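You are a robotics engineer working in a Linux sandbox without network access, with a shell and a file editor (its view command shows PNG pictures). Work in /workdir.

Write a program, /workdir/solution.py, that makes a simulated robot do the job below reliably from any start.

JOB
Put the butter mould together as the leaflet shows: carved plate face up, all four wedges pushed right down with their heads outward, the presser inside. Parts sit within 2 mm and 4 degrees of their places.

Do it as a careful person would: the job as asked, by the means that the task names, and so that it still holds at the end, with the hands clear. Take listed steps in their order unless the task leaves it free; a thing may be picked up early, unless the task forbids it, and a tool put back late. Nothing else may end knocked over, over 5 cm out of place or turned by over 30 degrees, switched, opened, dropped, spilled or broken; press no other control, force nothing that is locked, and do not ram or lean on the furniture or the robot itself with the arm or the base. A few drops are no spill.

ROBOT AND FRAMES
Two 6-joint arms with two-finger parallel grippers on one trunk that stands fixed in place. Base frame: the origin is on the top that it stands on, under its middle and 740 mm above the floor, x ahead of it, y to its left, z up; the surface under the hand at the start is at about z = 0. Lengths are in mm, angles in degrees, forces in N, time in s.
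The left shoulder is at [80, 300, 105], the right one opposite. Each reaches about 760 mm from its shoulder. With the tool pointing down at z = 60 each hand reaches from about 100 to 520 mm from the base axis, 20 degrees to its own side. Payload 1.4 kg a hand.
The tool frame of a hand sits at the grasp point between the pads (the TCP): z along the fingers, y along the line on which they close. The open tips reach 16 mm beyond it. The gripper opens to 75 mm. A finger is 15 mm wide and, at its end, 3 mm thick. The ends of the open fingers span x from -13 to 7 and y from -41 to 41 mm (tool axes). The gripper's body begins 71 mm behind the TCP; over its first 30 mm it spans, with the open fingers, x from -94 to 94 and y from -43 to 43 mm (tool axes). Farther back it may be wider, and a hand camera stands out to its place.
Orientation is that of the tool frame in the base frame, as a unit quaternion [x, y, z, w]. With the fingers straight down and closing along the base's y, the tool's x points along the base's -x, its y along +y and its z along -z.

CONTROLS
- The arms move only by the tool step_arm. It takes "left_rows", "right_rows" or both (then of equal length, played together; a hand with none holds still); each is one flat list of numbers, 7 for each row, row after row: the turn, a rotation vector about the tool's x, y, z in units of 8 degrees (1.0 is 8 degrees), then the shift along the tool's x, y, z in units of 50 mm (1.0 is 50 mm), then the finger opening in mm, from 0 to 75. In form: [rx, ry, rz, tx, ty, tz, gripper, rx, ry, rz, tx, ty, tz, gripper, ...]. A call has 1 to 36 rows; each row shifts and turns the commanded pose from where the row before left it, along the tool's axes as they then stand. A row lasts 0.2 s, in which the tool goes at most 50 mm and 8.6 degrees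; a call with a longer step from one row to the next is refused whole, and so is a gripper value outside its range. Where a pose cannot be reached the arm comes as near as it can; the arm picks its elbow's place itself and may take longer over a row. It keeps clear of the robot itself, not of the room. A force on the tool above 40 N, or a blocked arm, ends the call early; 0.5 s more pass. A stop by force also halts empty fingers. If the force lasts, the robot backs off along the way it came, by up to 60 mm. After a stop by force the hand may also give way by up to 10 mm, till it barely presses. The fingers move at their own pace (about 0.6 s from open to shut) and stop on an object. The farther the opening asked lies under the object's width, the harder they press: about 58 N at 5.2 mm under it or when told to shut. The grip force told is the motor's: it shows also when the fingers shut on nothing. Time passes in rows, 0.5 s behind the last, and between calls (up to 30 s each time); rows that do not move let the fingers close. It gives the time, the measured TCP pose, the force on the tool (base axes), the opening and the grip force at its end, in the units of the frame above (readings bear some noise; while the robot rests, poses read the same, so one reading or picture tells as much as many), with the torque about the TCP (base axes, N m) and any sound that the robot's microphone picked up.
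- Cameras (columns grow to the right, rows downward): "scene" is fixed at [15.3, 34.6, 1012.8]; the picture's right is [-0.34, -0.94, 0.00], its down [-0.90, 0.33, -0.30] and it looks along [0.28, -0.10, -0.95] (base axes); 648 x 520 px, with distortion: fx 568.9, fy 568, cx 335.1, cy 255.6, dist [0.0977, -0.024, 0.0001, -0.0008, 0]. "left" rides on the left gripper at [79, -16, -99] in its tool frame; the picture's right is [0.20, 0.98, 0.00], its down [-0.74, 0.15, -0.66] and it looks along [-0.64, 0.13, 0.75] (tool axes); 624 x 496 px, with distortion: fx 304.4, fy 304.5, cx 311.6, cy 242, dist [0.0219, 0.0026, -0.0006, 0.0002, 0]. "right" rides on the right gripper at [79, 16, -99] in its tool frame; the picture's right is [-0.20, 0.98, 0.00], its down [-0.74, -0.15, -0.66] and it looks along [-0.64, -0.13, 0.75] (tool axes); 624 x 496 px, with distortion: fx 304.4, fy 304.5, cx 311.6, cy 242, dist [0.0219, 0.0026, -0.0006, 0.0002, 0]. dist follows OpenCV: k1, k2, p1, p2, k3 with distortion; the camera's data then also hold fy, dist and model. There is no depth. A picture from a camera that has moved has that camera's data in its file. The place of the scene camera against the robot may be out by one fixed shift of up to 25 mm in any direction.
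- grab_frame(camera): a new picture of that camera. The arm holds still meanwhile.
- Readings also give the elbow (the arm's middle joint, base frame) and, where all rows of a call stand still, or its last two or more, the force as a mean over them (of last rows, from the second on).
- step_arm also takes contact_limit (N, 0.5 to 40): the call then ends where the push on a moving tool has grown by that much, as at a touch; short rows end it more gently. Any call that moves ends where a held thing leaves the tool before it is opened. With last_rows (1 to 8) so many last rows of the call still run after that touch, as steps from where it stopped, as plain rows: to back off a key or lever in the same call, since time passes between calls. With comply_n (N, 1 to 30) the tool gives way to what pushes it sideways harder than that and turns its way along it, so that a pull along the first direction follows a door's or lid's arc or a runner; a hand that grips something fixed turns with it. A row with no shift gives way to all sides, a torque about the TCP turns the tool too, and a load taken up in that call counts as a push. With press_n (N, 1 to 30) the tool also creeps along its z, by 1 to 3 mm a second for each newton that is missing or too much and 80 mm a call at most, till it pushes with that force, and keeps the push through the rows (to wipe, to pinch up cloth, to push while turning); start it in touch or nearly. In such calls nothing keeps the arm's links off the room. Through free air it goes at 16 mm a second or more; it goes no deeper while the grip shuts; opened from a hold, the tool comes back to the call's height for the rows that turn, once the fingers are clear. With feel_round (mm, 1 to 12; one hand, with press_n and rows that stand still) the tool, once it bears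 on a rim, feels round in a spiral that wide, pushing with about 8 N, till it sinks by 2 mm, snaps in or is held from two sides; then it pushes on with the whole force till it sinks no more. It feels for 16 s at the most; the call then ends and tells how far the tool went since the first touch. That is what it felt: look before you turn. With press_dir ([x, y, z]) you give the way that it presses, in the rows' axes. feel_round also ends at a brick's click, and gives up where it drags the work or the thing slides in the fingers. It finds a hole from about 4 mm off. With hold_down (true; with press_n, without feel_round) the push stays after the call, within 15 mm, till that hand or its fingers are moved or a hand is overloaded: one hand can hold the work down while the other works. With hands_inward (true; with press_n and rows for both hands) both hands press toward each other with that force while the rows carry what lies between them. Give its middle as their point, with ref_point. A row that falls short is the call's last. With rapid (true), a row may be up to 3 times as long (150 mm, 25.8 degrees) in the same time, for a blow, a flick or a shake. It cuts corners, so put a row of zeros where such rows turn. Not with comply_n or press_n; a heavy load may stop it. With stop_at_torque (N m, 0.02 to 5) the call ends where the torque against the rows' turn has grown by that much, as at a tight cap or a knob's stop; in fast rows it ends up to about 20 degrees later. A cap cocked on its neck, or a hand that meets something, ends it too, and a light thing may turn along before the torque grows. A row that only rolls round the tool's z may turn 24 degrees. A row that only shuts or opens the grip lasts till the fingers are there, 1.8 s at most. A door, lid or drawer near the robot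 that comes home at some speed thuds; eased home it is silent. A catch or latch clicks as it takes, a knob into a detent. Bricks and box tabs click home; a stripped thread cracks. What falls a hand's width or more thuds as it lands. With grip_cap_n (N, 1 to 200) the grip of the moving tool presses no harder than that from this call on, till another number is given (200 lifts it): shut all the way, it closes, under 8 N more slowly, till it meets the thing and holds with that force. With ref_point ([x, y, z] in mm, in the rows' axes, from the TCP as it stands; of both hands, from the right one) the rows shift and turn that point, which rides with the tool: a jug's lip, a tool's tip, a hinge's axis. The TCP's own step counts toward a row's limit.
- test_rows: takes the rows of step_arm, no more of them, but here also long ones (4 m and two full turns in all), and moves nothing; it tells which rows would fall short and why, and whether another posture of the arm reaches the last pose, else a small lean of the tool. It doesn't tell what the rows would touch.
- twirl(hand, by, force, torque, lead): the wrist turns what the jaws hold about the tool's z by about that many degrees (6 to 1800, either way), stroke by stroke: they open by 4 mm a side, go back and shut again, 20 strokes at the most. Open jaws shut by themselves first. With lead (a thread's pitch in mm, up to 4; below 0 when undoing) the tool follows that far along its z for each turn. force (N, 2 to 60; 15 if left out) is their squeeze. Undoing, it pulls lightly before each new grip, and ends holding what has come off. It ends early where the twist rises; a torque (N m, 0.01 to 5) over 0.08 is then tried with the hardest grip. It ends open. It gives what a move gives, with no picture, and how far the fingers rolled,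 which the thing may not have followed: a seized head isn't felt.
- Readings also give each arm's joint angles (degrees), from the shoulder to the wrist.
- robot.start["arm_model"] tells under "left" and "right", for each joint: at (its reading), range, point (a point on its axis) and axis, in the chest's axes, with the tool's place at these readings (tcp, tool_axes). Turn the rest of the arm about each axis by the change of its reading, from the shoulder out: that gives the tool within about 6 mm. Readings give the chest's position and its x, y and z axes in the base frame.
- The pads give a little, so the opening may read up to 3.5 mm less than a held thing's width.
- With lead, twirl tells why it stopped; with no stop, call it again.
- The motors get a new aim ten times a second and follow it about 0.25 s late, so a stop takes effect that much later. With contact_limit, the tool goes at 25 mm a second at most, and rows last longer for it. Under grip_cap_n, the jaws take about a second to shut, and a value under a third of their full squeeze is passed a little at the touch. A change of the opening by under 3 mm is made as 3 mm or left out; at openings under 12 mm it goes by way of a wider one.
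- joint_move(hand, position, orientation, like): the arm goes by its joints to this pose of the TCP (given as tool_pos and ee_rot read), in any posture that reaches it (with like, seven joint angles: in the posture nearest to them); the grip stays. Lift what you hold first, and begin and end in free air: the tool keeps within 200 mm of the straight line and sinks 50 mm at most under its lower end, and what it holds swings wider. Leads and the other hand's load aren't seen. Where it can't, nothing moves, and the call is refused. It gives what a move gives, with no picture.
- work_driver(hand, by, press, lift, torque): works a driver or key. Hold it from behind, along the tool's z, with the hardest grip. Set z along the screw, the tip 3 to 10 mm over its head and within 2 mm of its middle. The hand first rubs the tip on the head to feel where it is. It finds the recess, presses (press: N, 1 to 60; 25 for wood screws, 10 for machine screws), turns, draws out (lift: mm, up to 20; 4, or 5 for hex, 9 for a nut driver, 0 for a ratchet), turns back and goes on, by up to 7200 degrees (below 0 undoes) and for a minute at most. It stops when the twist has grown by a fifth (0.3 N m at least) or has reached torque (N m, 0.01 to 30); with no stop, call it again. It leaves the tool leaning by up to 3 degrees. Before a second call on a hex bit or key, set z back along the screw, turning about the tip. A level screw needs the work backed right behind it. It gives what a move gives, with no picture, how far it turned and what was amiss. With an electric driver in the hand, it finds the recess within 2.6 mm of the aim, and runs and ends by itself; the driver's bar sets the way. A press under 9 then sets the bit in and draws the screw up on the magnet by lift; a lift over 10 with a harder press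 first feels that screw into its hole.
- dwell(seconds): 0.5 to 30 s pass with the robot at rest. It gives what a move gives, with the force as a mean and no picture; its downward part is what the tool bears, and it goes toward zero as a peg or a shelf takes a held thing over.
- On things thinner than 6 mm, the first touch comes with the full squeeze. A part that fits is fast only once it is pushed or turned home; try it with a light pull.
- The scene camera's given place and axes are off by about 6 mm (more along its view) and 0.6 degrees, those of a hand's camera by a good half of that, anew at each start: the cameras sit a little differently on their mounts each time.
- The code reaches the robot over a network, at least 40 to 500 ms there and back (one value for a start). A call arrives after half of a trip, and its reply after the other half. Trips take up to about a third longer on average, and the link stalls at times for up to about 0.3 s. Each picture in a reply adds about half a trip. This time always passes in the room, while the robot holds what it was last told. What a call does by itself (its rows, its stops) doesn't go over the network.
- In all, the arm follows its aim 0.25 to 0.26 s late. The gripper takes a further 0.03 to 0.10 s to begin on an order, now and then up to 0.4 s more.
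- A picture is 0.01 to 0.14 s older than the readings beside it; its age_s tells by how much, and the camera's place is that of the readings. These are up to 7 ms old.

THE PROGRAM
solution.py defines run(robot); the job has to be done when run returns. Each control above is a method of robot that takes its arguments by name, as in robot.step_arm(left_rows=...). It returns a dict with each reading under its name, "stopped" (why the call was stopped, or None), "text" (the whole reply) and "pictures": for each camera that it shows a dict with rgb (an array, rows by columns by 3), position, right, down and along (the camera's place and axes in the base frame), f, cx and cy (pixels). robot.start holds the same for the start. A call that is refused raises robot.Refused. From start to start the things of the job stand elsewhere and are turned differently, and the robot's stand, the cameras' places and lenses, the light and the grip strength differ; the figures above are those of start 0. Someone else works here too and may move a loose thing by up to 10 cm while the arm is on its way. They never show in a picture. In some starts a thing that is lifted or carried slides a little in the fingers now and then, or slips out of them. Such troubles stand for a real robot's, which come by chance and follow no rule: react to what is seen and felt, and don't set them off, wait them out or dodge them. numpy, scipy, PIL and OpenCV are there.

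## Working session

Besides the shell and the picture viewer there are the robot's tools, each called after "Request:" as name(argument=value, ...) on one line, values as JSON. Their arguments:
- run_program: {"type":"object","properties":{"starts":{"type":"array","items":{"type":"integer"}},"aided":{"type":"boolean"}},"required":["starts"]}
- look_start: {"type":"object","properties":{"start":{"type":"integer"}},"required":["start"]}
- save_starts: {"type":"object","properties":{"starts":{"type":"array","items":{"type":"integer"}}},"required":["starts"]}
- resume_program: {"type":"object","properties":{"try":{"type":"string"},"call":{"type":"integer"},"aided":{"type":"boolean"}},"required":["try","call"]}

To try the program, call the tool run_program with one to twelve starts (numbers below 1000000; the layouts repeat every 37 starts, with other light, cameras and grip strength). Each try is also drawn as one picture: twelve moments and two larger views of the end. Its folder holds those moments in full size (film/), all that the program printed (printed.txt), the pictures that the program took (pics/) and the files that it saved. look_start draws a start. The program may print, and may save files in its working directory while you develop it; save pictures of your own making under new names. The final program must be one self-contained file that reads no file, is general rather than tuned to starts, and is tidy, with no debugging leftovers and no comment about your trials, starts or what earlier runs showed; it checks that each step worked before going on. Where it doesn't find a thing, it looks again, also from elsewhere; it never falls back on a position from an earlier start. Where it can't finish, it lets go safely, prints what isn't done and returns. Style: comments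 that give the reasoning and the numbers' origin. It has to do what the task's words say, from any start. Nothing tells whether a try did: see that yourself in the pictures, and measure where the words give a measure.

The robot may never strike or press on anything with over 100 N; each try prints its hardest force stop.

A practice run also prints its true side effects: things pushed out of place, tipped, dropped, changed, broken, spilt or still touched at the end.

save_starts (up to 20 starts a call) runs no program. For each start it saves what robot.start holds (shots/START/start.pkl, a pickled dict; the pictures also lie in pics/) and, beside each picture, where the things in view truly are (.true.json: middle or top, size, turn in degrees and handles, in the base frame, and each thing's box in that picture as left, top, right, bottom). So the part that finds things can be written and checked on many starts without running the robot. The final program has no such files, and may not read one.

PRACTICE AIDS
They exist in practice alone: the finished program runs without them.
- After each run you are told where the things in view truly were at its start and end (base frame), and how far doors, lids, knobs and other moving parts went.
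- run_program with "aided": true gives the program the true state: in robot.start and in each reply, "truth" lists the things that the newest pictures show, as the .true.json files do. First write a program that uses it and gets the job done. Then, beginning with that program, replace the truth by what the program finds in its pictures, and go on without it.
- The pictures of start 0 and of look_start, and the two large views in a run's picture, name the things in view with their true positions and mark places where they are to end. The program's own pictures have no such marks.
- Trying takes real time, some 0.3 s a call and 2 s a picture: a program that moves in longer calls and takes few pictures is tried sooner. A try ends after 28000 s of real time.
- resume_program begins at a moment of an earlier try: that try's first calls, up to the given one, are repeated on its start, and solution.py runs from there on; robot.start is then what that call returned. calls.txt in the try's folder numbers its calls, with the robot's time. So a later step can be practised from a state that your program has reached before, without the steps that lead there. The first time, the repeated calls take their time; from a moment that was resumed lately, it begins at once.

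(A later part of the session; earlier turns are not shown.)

```bash
cd /workdir && wc -l dev/src/* && ls dev && cat dev/src/80_job*
```

```text
   172 dev/src/10_geometry.py
   109 dev/src/15_shapes.py
    53 dev/src/20_kinematics.py
   235 dev/src/30_vision.py
    81 dev/src/35_woodmap.py
   119 dev/src/37_space.py
   109 dev/src/40_world.py
   182 dev/src/50_hand.py
   439 dev/src/60_bench.py
   359 dev/src/70_plan.py
   398 dev/src/80_job.py
  2256 total
ba.pkl
ba_parts.py
base.py
bias.py
build.py
crop.py
debug.py
drop.py
dry.py
ed.py
explib.py
feas.py
feas2.py
fin.py
fingerpar.py
hunt_lib.py
later
layouts.pkl
lk.py
mont.py
mv.py
params.py
pickplan.py
show_ba.py
sim.py
slides.py
src
src_ctx2
src_ctx5
tr.py
x1.py
x2.py

# ---------------------------------------------------------------------------
# Handling one part
# ---------------------------------------------------------------------------

# The doubt about a part's pose between the pads just after the grip (mm, degrees).
IN_HAND = np.array([0.8, 0.5, 0.6, 1.0, 0.8, 0.8])
# How far a seated part can lie off its place, by the play of its joint.
PLAY = np.array([0.6, 0.6, 0.15, 0.4, 0.3, 0.4])
PRESS = 4.0  # mm beyond a touch; the soft arm then presses with about 1 N for each


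def watch(bench, hand, *things):
    """Looks, and breaks off if one of these things is not where it should be."""
    verdicts = bench.look(hand)
    for thing in filter(None, things):
        if not thing.known or verdicts.get(thing) is False and thing.root is thing:
            raise Setback(f"the {thing.kind} is not where it was")
    return verdicts


def approach(bench, hand, part, grip):
    """Brings the hand down to a pose on a part, looking on the way."""
    planned = part.pose()
    hand.opening = grip.opening
    bench.go_above(hand, planned @ grip.pose)
    # First the fingertips are still over the part, then they are round it.
    for height in (OVER, 5):
        watch(bench, hand, part)
        if norm((part.pose() - planned)[:3, 3]) > 25:
            raise Setback(f"the {part.kind} has been moved")
        hand.sink(part.pose() @ grip.pose, height, settle=height == 5)
    watch(bench, hand, part)
    hand.move(part.pose() @ grip.pose, speed=CREEP, shaking=True)


def close_on(bench, hand, part, grip):
    error = vector_of(inv(hand.pose()) @ part.pose() @ grip.reach.pose)
    hand.grip(0)
    # The pads give, so the opening reads up to 3.5 mm less than the part is wide.
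    if not -4 < hand.gap - grip.width < 2.5:
        hand.grip(grip.opening)
        if not part.held:
            part.forget()
        raise Setback(f"the fingers missed the {part.kind}")
    if part.taken_from is None:
        part.taken_from = part.pose()
    # The pads centre the part and square it up; only its error along them remains.
    bench.put(part, hand, pose_of(error * [1, 0, 1, 0, 1, 0]) @ inv(grip.pose), IN_HAND)
    hand.load, hand.load_gap, part.seat, part.grip = part, hand.gap, None, grip


def grasp(bench, plan):
    approach(bench, plan.hand, plan.part, plan.grip.reach)
    close_on(bench, plan.hand, plan.part, plan.grip)


def take(bench, plan):
    hand, part, holder = plan.hand, plan.part, plan.part.parent
    grasp(bench, plan)
    start = eased = hand.pose()
    if part.kind == "wedge" and holder and not part.fallen:
        # A wedge that is drawn along one wall of its slot can jam there and lift the block.
        mouth = part.pose() @ shift(5, 0, 24)
        eased = mouth @ ry(-2) @ inv(mouth) @ start
    hand.move(eased, shift(*LIFT[part.kind] * way_off(start)) @ eased, speed=2 * CREEP, shaking=True)
    if holder:
        bench.belief.loosen(holder, flat(1.5, 0.7))
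    watch(bench, hand, part)


def hand_over(bench, plan):
    """Holds the part out between the arms, takes it with the other hand, and withdraws the first."""
    taker, giver, part = plan.hand, plan.part.parent, plan.part
    bench.park(taker)
    bench.cross(giver, giver.joints(plan.pose @ inv(bench.values[part]))[0], settle=True)
    bench.look(giver)
    taker.opening = plan.grip.opening
    try:
        taker.follow(way_to_meeting(taker, part.pose() @ plan.grip.pose), FAST / 2, settle=True)
        for back in (OVER, 5, 0):
            if bench.look(taker).get(part) is False:
                raise Setback(f"the {part.kind} is not where the other hand should hold it")
            taker.move(part.pose() @ plan.grip.pose @ shift(z=-back), settle=back > 0, shaking=back == 0)
        opening = part.grip.opening
        close_on(bench, taker, part, plan.grip)
        giver.load = None
        giver.grip(opening)
    finally:
        leaving = giver if taker.load else taker
        tool = leaving.pose()
        leaving.move(tool @ shift(z=-STAND_OFF))
        leaving.follow(way_to_meeting(leaving, tool)[::-1], FAST / 2)
    watch(bench, taker, part)


def size_up(bench, hand, holder, tool):
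    """Where the load will hide the holder, looks at that from a little way off first."""
    over = bench.way_up(hand, tool)[-1]
    best, most, points = None, 2 * bench.sight(hand, over, holder), bench.moving_points(hand)
    for angle in range(0, 360, 30) if most < 700 else ():
        q, room = hand.joints(shift(*apply(rz(angle), (120, 0, 0))) @ hand.pose(q=over))
        if room > 2 and in_free_air(hand, apply(hand.pose(q=q), points)):
            most, best = max((most, best), (bench.sight(hand, q, holder), q), key=lambda option: option[0])
    if best is not None:
        bench.park(bench.other(hand))
        bench.cross(hand, best, settle=True)
        watch(bench, hand, holder)


def bring(bench, plan):
    """Takes the held part to its seat's gate, looking and correcting till it is there within a millimetre."""
    hand, seat = plan.hand, plan.seat
    planned = seat.frame()
    if seat.holder:
        size_up(bench, hand, seat.holder, plan.tool(shift(*seat.hover)))
    bench.go_above(hand, plan.tool(shift(*seat.hover)))
    watch(bench, hand, plan.part, seat.holder)
    if norm((seat.frame() - planned)[:3, 3]) > 25:
        raise Setback("the board has been moved")
    hand.sink(plan.tool(shift(*seat.hover)), 0, settle=True)
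    watch(bench, hand, plan.part, seat.holder)
    for _ in range(3 if seat.holder else 0):
        hand.move(plan.tool(shift(*seat.gate)), settle=True)
        watch(bench, hand, plan.part, seat.holder)
        miss = plan.miss()
        if norm(miss[:2] - seat.gate[:2]) < 1 and abs(miss[2] - seat.gate[2]) < 2 and abs(miss[5]) < 0.6:
            break


def rub(plan, step, reach):
    """Rubs the part to and fro on the rim that it stands on, tipped so that its leading edge can drop in."""
    centre, goals = shift(*plan.pose[:3, 3]), []
    step = shift(*step[:2], plan.miss()[2] - PRESS)
    # A wedge has millimetres of play along its mortise, so it need only go across.
    for angle in (90, 270) if plan.part.kind == "wedge" else (90, 270, 0, 180, 90):
        tipped = centre @ rz(angle) @ shift(reach) @ ry(1.5) @ rz(-angle) @ inv(centre)
        goals.append(plan.tool(step @ tipped))
    plan.hand.move(*goals, plan.tool(step), speed=CREEP, shaking=True)


def lower_in(bench, plan):
    """Lowers the part in short steps; where one gains nothing, the part stands on a rim."""
    hand, seat = plan.hand, plan.seat
    # Friction on the rim bends the soft wrist by up to 10 mm before the part slides at all.
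    reaches = [4, 7, 10, 13]
    # Heights are known to about 2 mm, and matter less once the rim is far behind.
    down = seat.last + 2 + seat.rim / 10
    while (height := plan.miss()[2]) > down:
        goal = max(height - (7 if height > seat.rim - 5 else 15), seat.last or -PRESS)
        step = seat.gate * np.clip(goal / seat.gate[2], 0, 1)
        hand.move(plan.tool(shift(*step[:2], height - 1)), plan.tool(shift(*step[:2], goal)), speed=CREEP, shaking=True)
        if plan.miss()[2] > max(height - 2, down):
            if not reaches:
                raise Setback(f"the {plan.part.kind} does not go in")
            rub(plan, step, reaches.pop(0))
            bench.belief.loosen(seat.holder, flat(1.0, 0.3))
            watch(bench, hand, plan.part, seat.holder)
        if norm(plan.miss()[:2] - step[:2]) > 6:
            raise Setback(f"the {plan.part.kind} has gone down beside its seat")
    middle = feel_for_middle(plan, height + 3) if plan.part.kind == "presser" else (0, 0)
    if not seat.last:
        hand.move(plan.tool(shift(*middle, min(height, 3) - PRESS)), speed=CREEP, shaking=True)


def feel_for_middle(plan, height):
    """Centres the presser between two opposite corners of the mould; it has 3 mm of play and is half hidden."""
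    corners = []
    for sign in BOTH:
        plan.hand.move(plan.tool(shift(7 * sign, 5 * sign, height)), speed=CREEP, shaking=True)
        corners.append(plan.miss()[:2])
    middle = np.mean(corners, 0)
    plan.hand.move(plan.tool(shift(*middle, height)), settle=True)
    return middle


def slide_on(bench, plan):
    """Slides an end over both tenons, and then up to the sides' shoulders."""
    hand, out, centre = plan.hand, np.sign(plan.pose[0, 3]), shift(*plan.pose[:3, 3])

    def push(*steps, pitch=0.0):
        hand.move(*(plan.tool(shift(*step) @ centre @ ry(-pitch) @ inv(centre)) for step in steps),
                  speed=CREEP, shaking=True)
        # The board is loose, and the sides rock in their grooves at a touch.
        bench.belief.loosen(bench.board, flat(2.0, 0.7))
        for side in bench.all("side"):
            bench.belief.loosen(side, np.array([0.3, 0.1, 0.2, 2.5, 0.3, 0.1]))
        watch(bench, hand, plan.part, bench.board)
        return plan.miss()

    # The mortises fit from the board's height to 1.2 mm over it, and a touch tells that height best.
    miss = push((plan.miss()[0], 0, -PRESS))
    level, lag, pitch = miss[2] + 0.6, np.zeros(3), 0.0
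    hand.move(plan.tool(shift(miss[0], 0, level)), settle=True)
    # The tenons' tips meet the end at 40 mm, and at 24 they are through.
    for x in (24, 24, -3, -3, -3, -3):
        if x == 24 and out * miss[0] < 33:
            continue
        goal = np.array([out * x, 0, level])
        miss = push(np.array([miss[0] - out, 0, level]) - lag, goal - lag, pitch=pitch)
        if out * miss[0] < 0.8:
            return
        if out * miss[0] > 36 and lag.any():
            raise Setback("the end does not find the tenons")
        # Friction holds the end back and bends the wrist; the next push makes up for both.
        lag += np.clip(0.6 * (miss[:3] - goal), (-5, -1.5, 0), (5, 1.5, 0))
        pitch = np.clip(pitch + 0.8 * miss[4], -4, 4)


def set_down(bench, plan):
    plan.hand.move(plan.tool(shift(*plan.seat.gate)), settle=True)
    # The arm's errors leave the top's height in doubt by a few millimetres.
    plan.hand.move(plan.tool(shift(z=-PRESS - 2)), speed=CREEP, shaking=True)


def release(bench, plan):
    """Lets go, lifts the hand, and tells whether the part is seen in its place."""
    hand, part, seat = plan.hand, plan.part, plan.seat
    hand.relax()
    hand.load = None
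    # A wedge drops its last 15 mm, or may stick on the way.
    doubt = np.array([1.5, 1.5, 2 + seat.last / 3, 1.5, 1.5, 1.5]) if seat.holder else flat(5, 3)
    bench.put(part, seat.holder, plan.pose, doubt)
    hand.grip(min(75, part.grip.width + 14))
    hand.follow(bench.way_up(hand, hand.pose()), SLOW)
    hand.grip(75)
    if bench.look(hand, [part]).get(part) is False and part.known:
        part.forget()
    if not part.known:
        raise Setback(f"the {part.kind} is not where it was put")
    if seat.holder and not plan.done():
        return
    if seat.holder and not seat.last:
        bench.put(part, seat.holder, plan.pose, PLAY)
    part.seat = seat


def push_home(bench, wedge, force):
    """Pushes a wedge down with the shut fingertips, and tells whether it is then seen to be right down."""
    costs = np.maximum(access(bench, wedge, [wedge.pose()], [wedge], PUSHES),
                       strain(bench, wedge, [wedge.pose() @ shift(z=-force)], PUSHES))
    h, g = np.unravel_index((costs + [push.cost for push in PUSHES]).argmin(), costs.shape)
    if not np.isfinite(costs[h, g]):
        raise Setback("no hand can push the wedge")
    hand, plan = bench.hands[h], Plan(0, bench.hands[h], wedge, PUSHES[g], wedge.seat, wedge.seat.poses[0])
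    approach(bench, hand, wedge, plan.grip)
    hand.move(bench.board.pose() @ plan.pose @ shift(z=-force) @ plan.grip.pose, speed=CREEP)
    hand.move(shift(z=25) @ hand.pose())
    bench.belief.loosen(wedge, np.array([1, 0.5, 1 + abs(plan.miss()[2]), 1, 1, 1]))
    bench.belief.loosen(bench.board, flat(1.0, 0.3))
    hand.follow(bench.way_up(hand, hand.pose()), 2 * SLOW)
    hand.grip(75)
    verdicts = bench.look(hand, [wedge])
    return wedge.known and verdicts.get(wedge) is not False and plan.miss()[2] < 1.5


def carry(bench, plan):
    if isinstance(plan, Handover):
        hand_over(bench, plan)
    elif not plan.seat:
        take(bench, plan)
    else:
        if not plan.part.held and plan.seat.holder and plan.begun():
            grasp(bench, plan)
        else:
            if not plan.part.held:
                take(bench, plan)
            bring(bench, plan)
        (set_down if not plan.seat.holder else slide_on if plan.part.kind == "end" else lower_in)(bench, plan)
        release(bench, plan)


def recover(bench, plan):
    """After a setback: draws a held part out of its seat, and lifts the hands."""
    seat = getattr(plan, "seat", None)
    for hand in bench.hands:
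        for _ in range(4):
            try:
                if hand.load:
                    hand.grip(0)   # shows whether the fingers still hold anything
                if seat and seat.holder and seat.holder.known and plan.part is hand.load \
                        and norm(plan.miss()[:3]) < norm(seat.gate):
                    hand.move(*(plan.tool(shift(*step)) for step in (seat.gate, seat.hover)),
                              speed=2 * CREEP, shaking=True)
                hand.follow(bench.way_up(hand, hand.pose()), 2 * SLOW)
                break
            except Setback:
                continue


def set_aside(bench, part):
    """Puts a held part down on the table, whichever way the grip allows."""
    for rest in RESTS[part.kind]:
        if plan := detour(bench, part, part, [], rest):
            return carry(bench, plan)
    raise Setback(f"the {part.kind} can't be put down")


# ---------------------------------------------------------------------------
# The job
# ---------------------------------------------------------------------------

MOST_MOVES = 50                # the job takes 14 when all goes well
PUSH_FORCES = (10, 10, 18, 26)  # N; a wedge that is not down is pushed again, and harder


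class Job:
    """The leaflet's steps. What to do next follows from what is seen, so any mishap is simply made good."""

    def __init__(self, robot):
        self.bench = Bench(robot)
        self.steps = mould_seats(self.bench.board)
        self.pushes = dict.fromkeys(self.bench.all("wedge"), 0)
        self.firm = set()   # the wedges that are right down
        self.plan, self.inspected = None, False

    def undone(self):
        """The seats of each step that is not complete."""
        self.firm, block = {wedge for wedge in self.firm if wedge.seat}, self.bench.block
        if block.taken_from is not None and self.steps[-1][0].kind != "block":
            self.steps.append([table_seat(block, block.taken_from)])
        return [seats for seats in self.steps if any(
            part.seat not in seats or part.kind == "wedge" and part not in self.firm
            for part in self.bench.all(seats[0].kind))]

    def inspect(self):
        """Looks at the mould from all sides; a part that is not where it should be loses its seat."""
        self.bench.search([self.bench.board])
        self.bench.hunt(self.bench.board.pose()[:2, 3])

    def advance(self, seats):
        """Makes one move of a step."""
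        bench, self.plan = self.bench, None
        parts = bench.all(seats[0].kind)
        for hand in bench.hands:
            if hand.load and all(hand.load is not part.root for part in parts):
                return set_aside(bench, hand.load)
        bench.search([bench.board, *parts])
        for part, seat in itertools.product(parts, seats):
            if seat.holder and not part.seat and not part.held \
                    and any(Plan(0, None, part, None, seat, pose).done() for pose in seat.poses):
                part.seat = seat
                return None
        if waiting := [part for part in parts if part.seat not in seats]:
            self.plan = next_plan(bench, waiting, [seat for seat in seats if all(seat is not p.seat for p in parts)])
            return carry(bench, self.plan)
        wedge = next(part for part in parts if part not in self.firm)
        if self.pushes[wedge] == len(PUSH_FORCES):
            raise Setback("a wedge does not go right down")
        self.pushes[wedge] += 1
        if push_home(bench, wedge, PUSH_FORCES[self.pushes[wedge] - 1]):
            self.firm.add(wedge)
        return None

    def work(self):
        """Goes on till the mould is together; returns the reason if it has to give up."""
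        troubles = []
        for _ in range(MOST_MOVES):
            try:
                if not self.bench.surveyed:
                    self.bench.search(self.bench.things)
                    self.bench.surveyed = True
                # The same trouble twice may mean that an earlier part has come out of place.
                if troubles and troubles.count(troubles[-1]) > 1 and not self.inspected:
                    self.inspected = True
                    self.inspect()
                if not self.undone():
                    self.inspect()
                if not self.undone():
                    return None
                self.advance(self.undone()[0])
            except Setback as reason:
                troubles.append(str(reason))
                self.inspected = False
                recover(self.bench, self.plan)
                if troubles.count(troubles[-1]) > 4:
                    break
        return troubles[-1] if troubles else "a part does not stay in its place"

    def withdraw(self):
        """Puts down whatever is still held, and parks both arms."""
        for hand in self.bench.hands:
            for _ in range(3):
                try:
                    if hand.load:
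                        set_aside(self.bench, hand.load)
                    self.bench.park(hand)
                    break
                except Setback:
                    recover(self.bench, None)


def run(robot):
    job = Job(robot)
    trouble = job.work()
    job.withdraw()
    if trouble:
        print(f"Not done, because {trouble}. Not in place:", ", ".join(seats[0].kind for seats in job.undone()))
```

```bash
cd /workdir && cat dev/src/70_plan*
```

```text
# ---------------------------------------------------------------------------
# Planning: which hand takes which part, how, and to which seat
# ---------------------------------------------------------------------------


class Grip:
    """The tool's pose in a part's frame. Leaning about the closing line is what extends an arm's reach.

    A part that stands on its edge may be tipped by the closing fingers; reach is where they close.
    """

    def __init__(self, pose, width, opening, cost=0.0, tipped=0):
        self.pose, self.width, self.opening, self.cost = pose, width, opening, cost
        self.reach = Grip(rx(tipped) @ pose, width, opening + 10) if tipped else self


def from_above(point, yaws, width, opening, toward_camera=0.0, penalty=0.0, tips=(0,)):
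    return [Grip(shift(*point) @ rz(yaw) @ shift(-toward_camera) @ ry(lean) @ DOWN, width, opening,
                 (lean / 20) ** 2 + penalty + abs(tipped) / 2, tipped)
            for yaw in yaws for lean in range(-65, 41, 5) for tipped in tips]


GRIPS = {
    # Off its middle, the plate can be taken from right in front of an arm's foot.
    "plate": [grip for x in (0, -40, 40) for grip in from_above((x, 0, TIP + 1.5), (0, 180), 56, 75, 0, abs(x) / 8)],
    # Held 15 mm off its middle, a side shows its near tenon to the camera.
    "side": from_above((0, 0, 60), (0, 180), 15, 32, 15, tips=(0, -6, 6)),
    "end": from_above((0, 0, 66), (0, 180), 14, 30, 5, tips=(0, -6, 6)),
    "wedge": from_above((10, 0, 70), (0, 180), 7, 25) + from_above((9.8, 0, 70), (90, 270), 20, 33, penalty=1),
    "presser": from_above((0, 0, 74), range(0, 360, 15), 28, 55),
    # A leaning hand clears the wedges only near the block's end.
    "block": from_above((0, 0, 24), (0, 180), 44, 66) + from_above((0, 0, 24), (0, 180), 44, 66, 45, 1),
}


def pinches(points, closing, width, opening, penalty=0.0):
    """Grips from all round that close on these points along the y axis of the turn closing; deep ones are firmer."""
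    return [Grip(shift(*point) @ closing @ rz(half) @ ry(angle) @ shift(z=depth - TIP), width, opening,
                 penalty + 6 / (2 + depth))
            for point in points for half in (0, 180) for angle in range(0, 360, 15) for depth in (0, 2, 5, 10)]


# Ways to take a part that has fallen; the other hand then takes it over. The
# penalties grow with the leverage that the part's weight has on the pads.
LENGTHWISE, THROUGH, UPRIGHT = rz(90), np.eye(4), rx(90)
PICKS = {
    "plate": pinches([(s * 45, 0, 5.5) for s in BOTH], THROUGH, 56, 75)
    + pinches([(s * 63, 0, 5.5) for s in BOTH], UPRIGHT, 11, 28),
    "side": pinches([(s * 40, 0, 35) for s in BOTH], UPRIGHT, 70, 75, 3)
    + pinches([(s * 81, 0, 35.2) for s in BOTH], UPRIGHT, 24, 40, 5)
    + pinches([(s * 55, 0, z) for s in BOTH for z in (7, 63)], THROUGH, 15, 30, 2),
    # The mortises take the fingertips.
    "end": pinches([(0, 0, 30)], LENGTHWISE, 56.8, 67)
    + pinches([(s * 52.3, 0, 30) for s in BOTH], LENGTHWISE, 15.4, 26, 3)
    + pinches([(s * 53, 0, z) for s in BOTH for z in (8, 53)] + [(0, 0, 7)], THROUGH, 14, 30, 2),
    # The shaft tapers by 6.8 degrees.
    "wedge": pinches([(5.2, 0, 26)], ry(3.4) @ LENGTHWISE, 10.4, 24) + pinches([(5.2, 0, 26)], THROUGH, 7, 22)
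    + pinches([(9.8, 0, 56)], LENGTHWISE, 19.6, 33) + pinches([(9.8, 0, 56)], THROUGH, 7, 22),
    "presser": pinches([(s * 45, 0, 7) for s in BOTH], THROUGH, 56, 75)
    + pinches([(s * 62, 0, 6) for s in BOTH], UPRIGHT, 12, 28),
    "block": [],
}


def fingertips_on(point):
    """Poses in which the shut fingers' lowest edge touches a point."""
    edge = FINGER_POINTS * (1, 0, 1)
    pushes = from_above(point, (0, 90, 180, 270), 0, 0)
    for push in pushes:
        points = apply(push.pose, edge)
        push.pose = shift(*point - points[points[:, 2] < points[:, 2].min() + 0.5].mean(0)) @ push.pose
    return pushes


PUSHES = fingertips_on((8, 0, 74))
# How far a part must rise, without turning, to come free of where it stands.
LIFT = {"plate": 15, "side": 18, "end": 18, "wedge": 30, "presser": 15, "block": 15}


class Seat:
    """A place for a part, on a holder or on the table (None).

    poses: one, or two where the part fits either way round. From there, hover is
    the shift at which it is free of all else, and gate the shift just short of the
    first touch. rim is the height of the last edge that it must get past, and last
    the height at which it is let go.
    """

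    def __init__(self, kind, holder, poses, hover, gate, rim=0.0, last=0.0):
        self.kind, self.holder, self.poses, self.rim, self.last = kind, holder, poses, rim, last
        self.hover, self.gate = np.array(hover, float), np.array(gate, float)

    def frame(self):
        return self.holder.pose() if self.holder else np.eye(4)

    def way_in(self, pose):
        return [self.frame() @ shift(*step) @ pose for step in (self.hover, self.gate, (0, 0, self.last))]


def mould_seats(board):
    """The leaflet's steps in order, each with its seats."""
    def either_way(x, y, z, yaw=0):
        return [shift(x, y, z) @ rz(yaw + half) for half in (0, 180)]

    # The wedge's head comes to rest on the tenon, and its back against the end. It is
    # let go 15 mm early, because leaning fingers would meet the end's top.
    wedge_z = GROOVE_FLOOR + TENON_TOP - 37.8
    return [
        [Seat("plate", board, either_way(0, 0, BOARD_TOP), (0, 0, 18), (0, 0, 12), 5)],
        [Seat("side", board, either_way(0, y * SIDE_Y, GROOVE_FLOOR), (0, 4 * y, 22), (0, y, 9), 5) for y in BOTH],
        [Seat("end", board, either_way(x * 77, 0, BOARD_TOP, 90), (x * 50, 0, 10), (x * 45, 0, 2)) for x in BOTH],
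        [Seat("wedge", board, [shift(x * 85, y * SIDE_Y, wedge_z) @ rz(90 - 90 * x)], (x * 6, 0, 46), (x, 0, 42),
              37.8, 15) for x in BOTH for y in BOTH],
        [Seat("presser", board, either_way(0, 0, PLATE_TOP), (0, 0, 73), (0, 0, 69), 54)]]


def table_seat(thing, pose):
    return Seat(thing.kind, None, [pose], (0, 0, 25), (0, 0, 8))


class Plan:
    """A hand's grip on a part, and the seat and pose to take it to; without a seat it is only picked up."""

    def __init__(self, cost, hand, part, grip, seat=None, pose=None):
        self.cost, self.hand, self.part, self.grip, self.seat, self.pose = cost, hand, part, grip, seat, pose

    def tool(self, step):
        """Where the tool must be for the held part to be at its seat, moved by step in the holder's axes."""
        return self.seat.frame() @ step @ self.pose @ inv(self.part.values[self.part])

    def miss(self):
        """The part's shift and turn from its seat, in the holder's axes."""
        pose = inv(self.seat.frame()) @ self.part.pose()
        return np.r_[pose[:3, 3] - self.pose[:3, 3], vector_of(pose @ inv(self.pose))[3:]]

    def begun(self):
        """Whether the part is somewhere between its seat's gate and the seat."""
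        miss, gate = self.miss(), self.seat.gate
        along = np.clip(miss[:3] @ gate / (gate @ gate), 0, 0.92)
        return norm(miss[:3] - along * gate) < 5 and norm(miss[3:]) < 10

    def done(self):
        """Whether the part is in its seat, as far as pictures tell; they show heights less well."""
        miss, seat = self.miss(), self.seat
        return norm(miss[:2]) < 2 + seat.last / 5 and miss[2] < 2 + seat.rim / 10 + seat.last and norm(miss[3:]) < 4


def grips_for(part):
    if part.held:
        return [Grip(inv(part.values[part]), part.grip.width, min(part.grip.width + 14, 75))]
    return GRIPS[part.kind]


def strain(bench, part, poses, grips=None):
    """A cost for each hand and grip with the part at all these poses: high near a joint's limit."""
    tools = np.array(poses)[..., None, :, :] @ np.array([grip.pose for grip in grips or grips_for(part)])
    rooms = np.stack([hand.joints(tools)[1] for hand in bench.hands], -2).min(0)
    return np.where(rooms > (0.5 if part.held else 3), 12 / np.maximum(rooms, 0.5), np.inf)


def access(bench, part, poses, ignore=(), grips=None):
    """The strain, but infinite where the open hand would touch something on the last of its way."""
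    costs, grips = strain(bench, part, poses, grips), grips or grips_for(part)
    slack = 2 if part.held else 0   # a part that is held already must go where it can
    for h, g in zip(*np.nonzero(np.isfinite(costs))):
        tools, points = np.array(poses) @ grips[g].pose, bench.hands[h].points(grips[g].opening)
        points = np.vstack([apply(tool, points) for tool in tools]
                           + [apply(tools[-1], points) + height * way_off(tools[-1]) for height in (8, 18, 30)])
        if abs(tools[-1][2, 1]) > 0.85 or points[:, 2].min() < 0.5 - slack or trespasses(bench.hands[h], points) \
                or bench.clearance(points, ignore, 3.0) < 2 - slack:
            costs[h, g] = np.inf
    return costs


def taking(bench, part, grips=None):
    if part.root.held:
        return np.array([[0.0 if hand is part.parent else np.inf] for hand in bench.hands])
    here, grips = part.pose(), grips or GRIPS[part.kind]
    reaches = [grip.reach for grip in grips]
    lifted = strain(bench, part, [shift(z=LIFT[part.kind]) @ here], reaches)
    return np.maximum(access(bench, part, [here], (), reaches), lifted) + [grip.cost for grip in grips]


def placing(bench, part, seat, grips=None):
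    return np.array([access(bench, part, seat.way_in(pose), bench.group(part), grips) for pose in seat.poses])


def cheapest(bench, part, seat, costs):
    p, h, g = np.unravel_index(costs.argmin(), costs.shape)
    return Plan(costs[p, h, g], bench.hands[h], part, grips_for(part)[g], seat, seat.poses[p])


def free_spots(bench, thing, rest):
    """Poses on the table, between the arms and short of the leaflet, with room for the thing."""
    points = np.vstack([apply(rest @ inv(thing.pose()) @ member.pose(), member.solid.points[::4])
                        for member in bench.group(thing)])
    spots = [shift(x, y) @ rz(yaw) for x in range(190, 400, 40) for y in range(-400, 401, 40)
             for yaw in range(0, 360, 15)]
    return np.array([spot @ rest for spot in spots if apply(spot, points)[:, 0].max() < AHEAD - 40
                     and bench.clearance(apply(spot, points), bench.group(thing), 30) > 25]).reshape(-1, 4, 4)


def detour(bench, mover, part, seats, rest=np.eye(4)):
    """A move to a spot on the table from which the part can reach the seats, or None.

    The mover is the part itself, or the block in which it stands.
    """
    spots, take = free_spots(bench, mover, rest), taking(bench, mover)
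    costs = (strain(bench, mover, [spots, shift(z=25) @ spots]) + take).min((1, 2), initial=np.inf)
    spots, costs = spots[np.isfinite(costs)], costs[np.isfinite(costs)]
    costs += np.linalg.norm(spots[:, :2, 3] - mover.pose()[:2, 3], axis=1) / 200
    if seats and len(spots):
        # What comes next is judged as if the hand had let go.
        before, parent = bench.belief.state(), mover.parent
        there = spots @ inv(mover.pose()) @ part.pose()
        bench.put(mover, None, shift(z=-500), 0)
        again = strain(bench, part, [there, shift(z=LIFT[part.kind]) @ there])
        again += [grip.cost for grip in GRIPS[part.kind]]
        onward = np.array([(again + placing(bench, part, seat).min(0)).min((1, 2)) for seat in seats])
        mover.parent = parent
        bench.belief.restore(before)
        # Serving one seat matters most; failing that, a spot where the next grip is easy helps.
        costs += np.minimum(onward.min(0), 50 + again.min((1, 2))) + np.minimum(onward, 25).sum(0) * (mover is not part)
    for spot in spots[np.argsort(costs)[:40]]:
        seat = table_seat(mover, spot)
        plan = cheapest(bench, mover, seat, take + placing(bench, mover, seat))
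        if np.isfinite(plan.cost):
            return plan
    return None


def direct_plan(bench, parts, seats):
    """The easiest move to a seat. Like parts go to whichever seats leave the easiest moves for all of them."""
    takes = [taking(bench, part) for part in parts]
    places = [placing(bench, parts[0], seat) for seat in seats]
    plans = [[cheapest(bench, part, seat, take + place) for seat, place in zip(seats, places)]
             for part, take in zip(parts, takes)]
    choices = [[row[k] for row, k in zip(plans, order)]
               for order in itertools.permutations(range(len(seats)), len(parts))]
    plan = min(min(choices, key=lambda choice: sum(min(plan.cost, 50) for plan in choice)), key=lambda plan: plan.cost)
    return plan if np.isfinite(plan.cost) else None


# ---------------------------------------------------------------------------
# Planning for a part that has to change hands
# ---------------------------------------------------------------------------

STAND_OFF = 60.0   # how far back along its fingers a hand waits


class Handover:
    """The part's pose in the air between the arms, and the grip with which the other hand takes it there."""

    def __init__(self, cost, hand, part, grip, pose):
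        self.cost, self.hand, self.part, self.grip, self.pose = cost, hand, part, grip, pose


def meeting_poses(part):
    """Poses turned every way, midway between the arms and well over the work."""
    random = np.random.default_rng(0)
    poses = np.tile(np.eye(4), (30000, 1, 1))
    poses[:, :3, :3] = Rotation.from_quat(random.standard_normal((len(poses), 4))).as_matrix()
    poses[:, :3, 3] = random.uniform((240, -60, 170), (400, 60, 330), (len(poses), 3))
    return poses @ shift(*-part.solid.middle)


def way_to_meeting(hand, tool):
    """The joints' path from the parking place to where a hand waits short of a pose."""
    return np.linspace(parked(hand), hand.joints(tool @ shift(z=-STAND_OFF))[0], 40)


def apart(points, others):
    return cKDTree(points).query(others, distance_upper_bound=50)[0].min()


def handover(bench, giver, part, held, wishes):
    """The best way to pass a part, held with that grip, to the other hand; wishes are (cost, grip) for that hand."""
    taker, poses, safe = bench.other(giver), meeting_poses(part), bench.safe_height()

    def rooms(hand, tools):
        return np.minimum(hand.joints(tools)[1], hand.joints(tools @ shift(z=-STAND_OFF))[1])

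    def swept(hand, grip):
        return np.vstack([apply(grip.pose @ shift(z=-back), hand.points(grip.opening)) for back in (0, 15, 35, 60)])

    def arrives(hand, grip, pose, others):
        path = way_to_meeting(hand, pose @ grip.pose)[::3]
        points = np.vstack([apply(hand.pose(q=q), hand.points(grip.opening)) for q in path])
        wrist = apply(pose @ grip.pose, (0, 0, -200))
        return SIGN[hand.side] * wrist[1] > 70 and points[:, 2].min() > safe and in_free_air(hand, points) \
            and apart(apply(pose, others), points) > 25

    room = rooms(giver, poses @ held.pose)
    poses, room, options = poses[room > 8], room[room > 8], []
    for cost, grip in sorted(wishes, key=lambda wish: wish[0]):
        if options and cost > min(option.cost for option in options):
            break
        if apart(swept(giver, held), swept(taker, grip)) < 10:
            continue
        both = np.minimum(room, rooms(taker, poses @ grip.pose))
        for k in np.argsort(-both)[:8]:
            if both[k] > 8 and apply(poses[k], part.solid.corners)[:, 2].min() > safe and all(
                    arrives(hand, one, poses[k], np.vstack([part.solid.points, swept(bench.other(hand), other)]))
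                    for hand, one, other in ((giver, held, grip), (taker, grip, held))):
                options.append(Handover(cost + 40 / both[k], taker, part, grip, poses[k]))
                break
    return min(options, key=lambda option: option.cost, default=None)


def wishes_for(bench, part, seats):
    """For each hand, (cost, grip) for the grips in which it would be of use to get a part."""
    grips = [grip for grip in GRIPS[part.kind] if grip.reach is grip]
    costs = np.min([placing(bench, part, seat, grips).min(0) for seat in seats], 0)
    if part.kind == "wedge":
        # A wedge can't be stood on the table; it may have to change hands twice.
        spare = [(40, grip) for grip in PICKS["wedge"] if grip.cost < 1 and grip.width < 15 and grip.pose[2, 3] < 35]
    else:
        spare, costs = [], np.minimum(costs, 25)
    return {hand: [(cost + grip.cost, grip) for cost, grip in zip(row, grips) if np.isfinite(cost)] + spare
            for hand, row in zip(bench.hands, costs)}


def picking(bench, part, seats):
    """The best way to pick a part up such that the other hand can take it over, or None."""
    grips, wishes = PICKS[part.kind], wishes_for(bench, part, seats)
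    costs, plans = taking(bench, part, grips), []
    for h, g in zip(*np.unravel_index(np.argsort(costs, None)[:60], costs.shape)):
        hand = bench.hands[h]
        if not np.isfinite(costs[h, g]) or len(plans) > 7:
            break
        if not any(plan.hand is hand and norm(plan.grip.pose - grips[g].pose) < 8 for plan in plans):
            onward = handover(bench, hand, part, grips[g], wishes[bench.other(hand)])
            plans.append(Plan(costs[h, g] + (onward.cost if onward else np.inf), hand, part, grips[g]))
    return min((plan for plan in plans if np.isfinite(plan.cost)), key=lambda plan: plan.cost, default=None)


def next_plan(bench, parts, seats):
    """The next move of a step: a held part first, then one that is part way in, then one that has fallen."""
    for part, seat in itertools.product([part for part in parts if not any(other.held for other in parts)], seats):
        for pose in seat.poses:
            if seat.holder and Plan(0, None, part, None, seat, pose).begun():
                costs = taking(bench, part) + access(bench, part, [seat.frame() @ pose], [part])
                h, g = np.unravel_index(costs.argmin(), costs.shape)
                if np.isfinite(costs[h, g]):
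                    return Plan(costs[h, g], bench.hands[h], part, GRIPS[part.kind][g], seat, pose)
    parts = [part for part in parts if part.held] or [part for part in parts if part.fallen][:1] or parts
    part, plan = parts[0], None
    if not (part.held and part.grip in PICKS[part.kind]):
        mover = bench.block if part.parent is bench.block and not part.fallen else part
        plan = direct_plan(bench, parts, seats) or (mover.kind != "wedge" and detour(bench, mover, part, seats))
    if not plan and part.held:
        plan = handover(bench, part.parent, part, grips_for(part)[0],
                        wishes_for(bench, part, seats)[bench.other(part.parent)])
    elif not plan and PICKS[part.kind]:
        plan = picking(bench, part, seats)
    if not plan:
        raise Setback(f"no hand can move the {part.kind}")
    return plan
```

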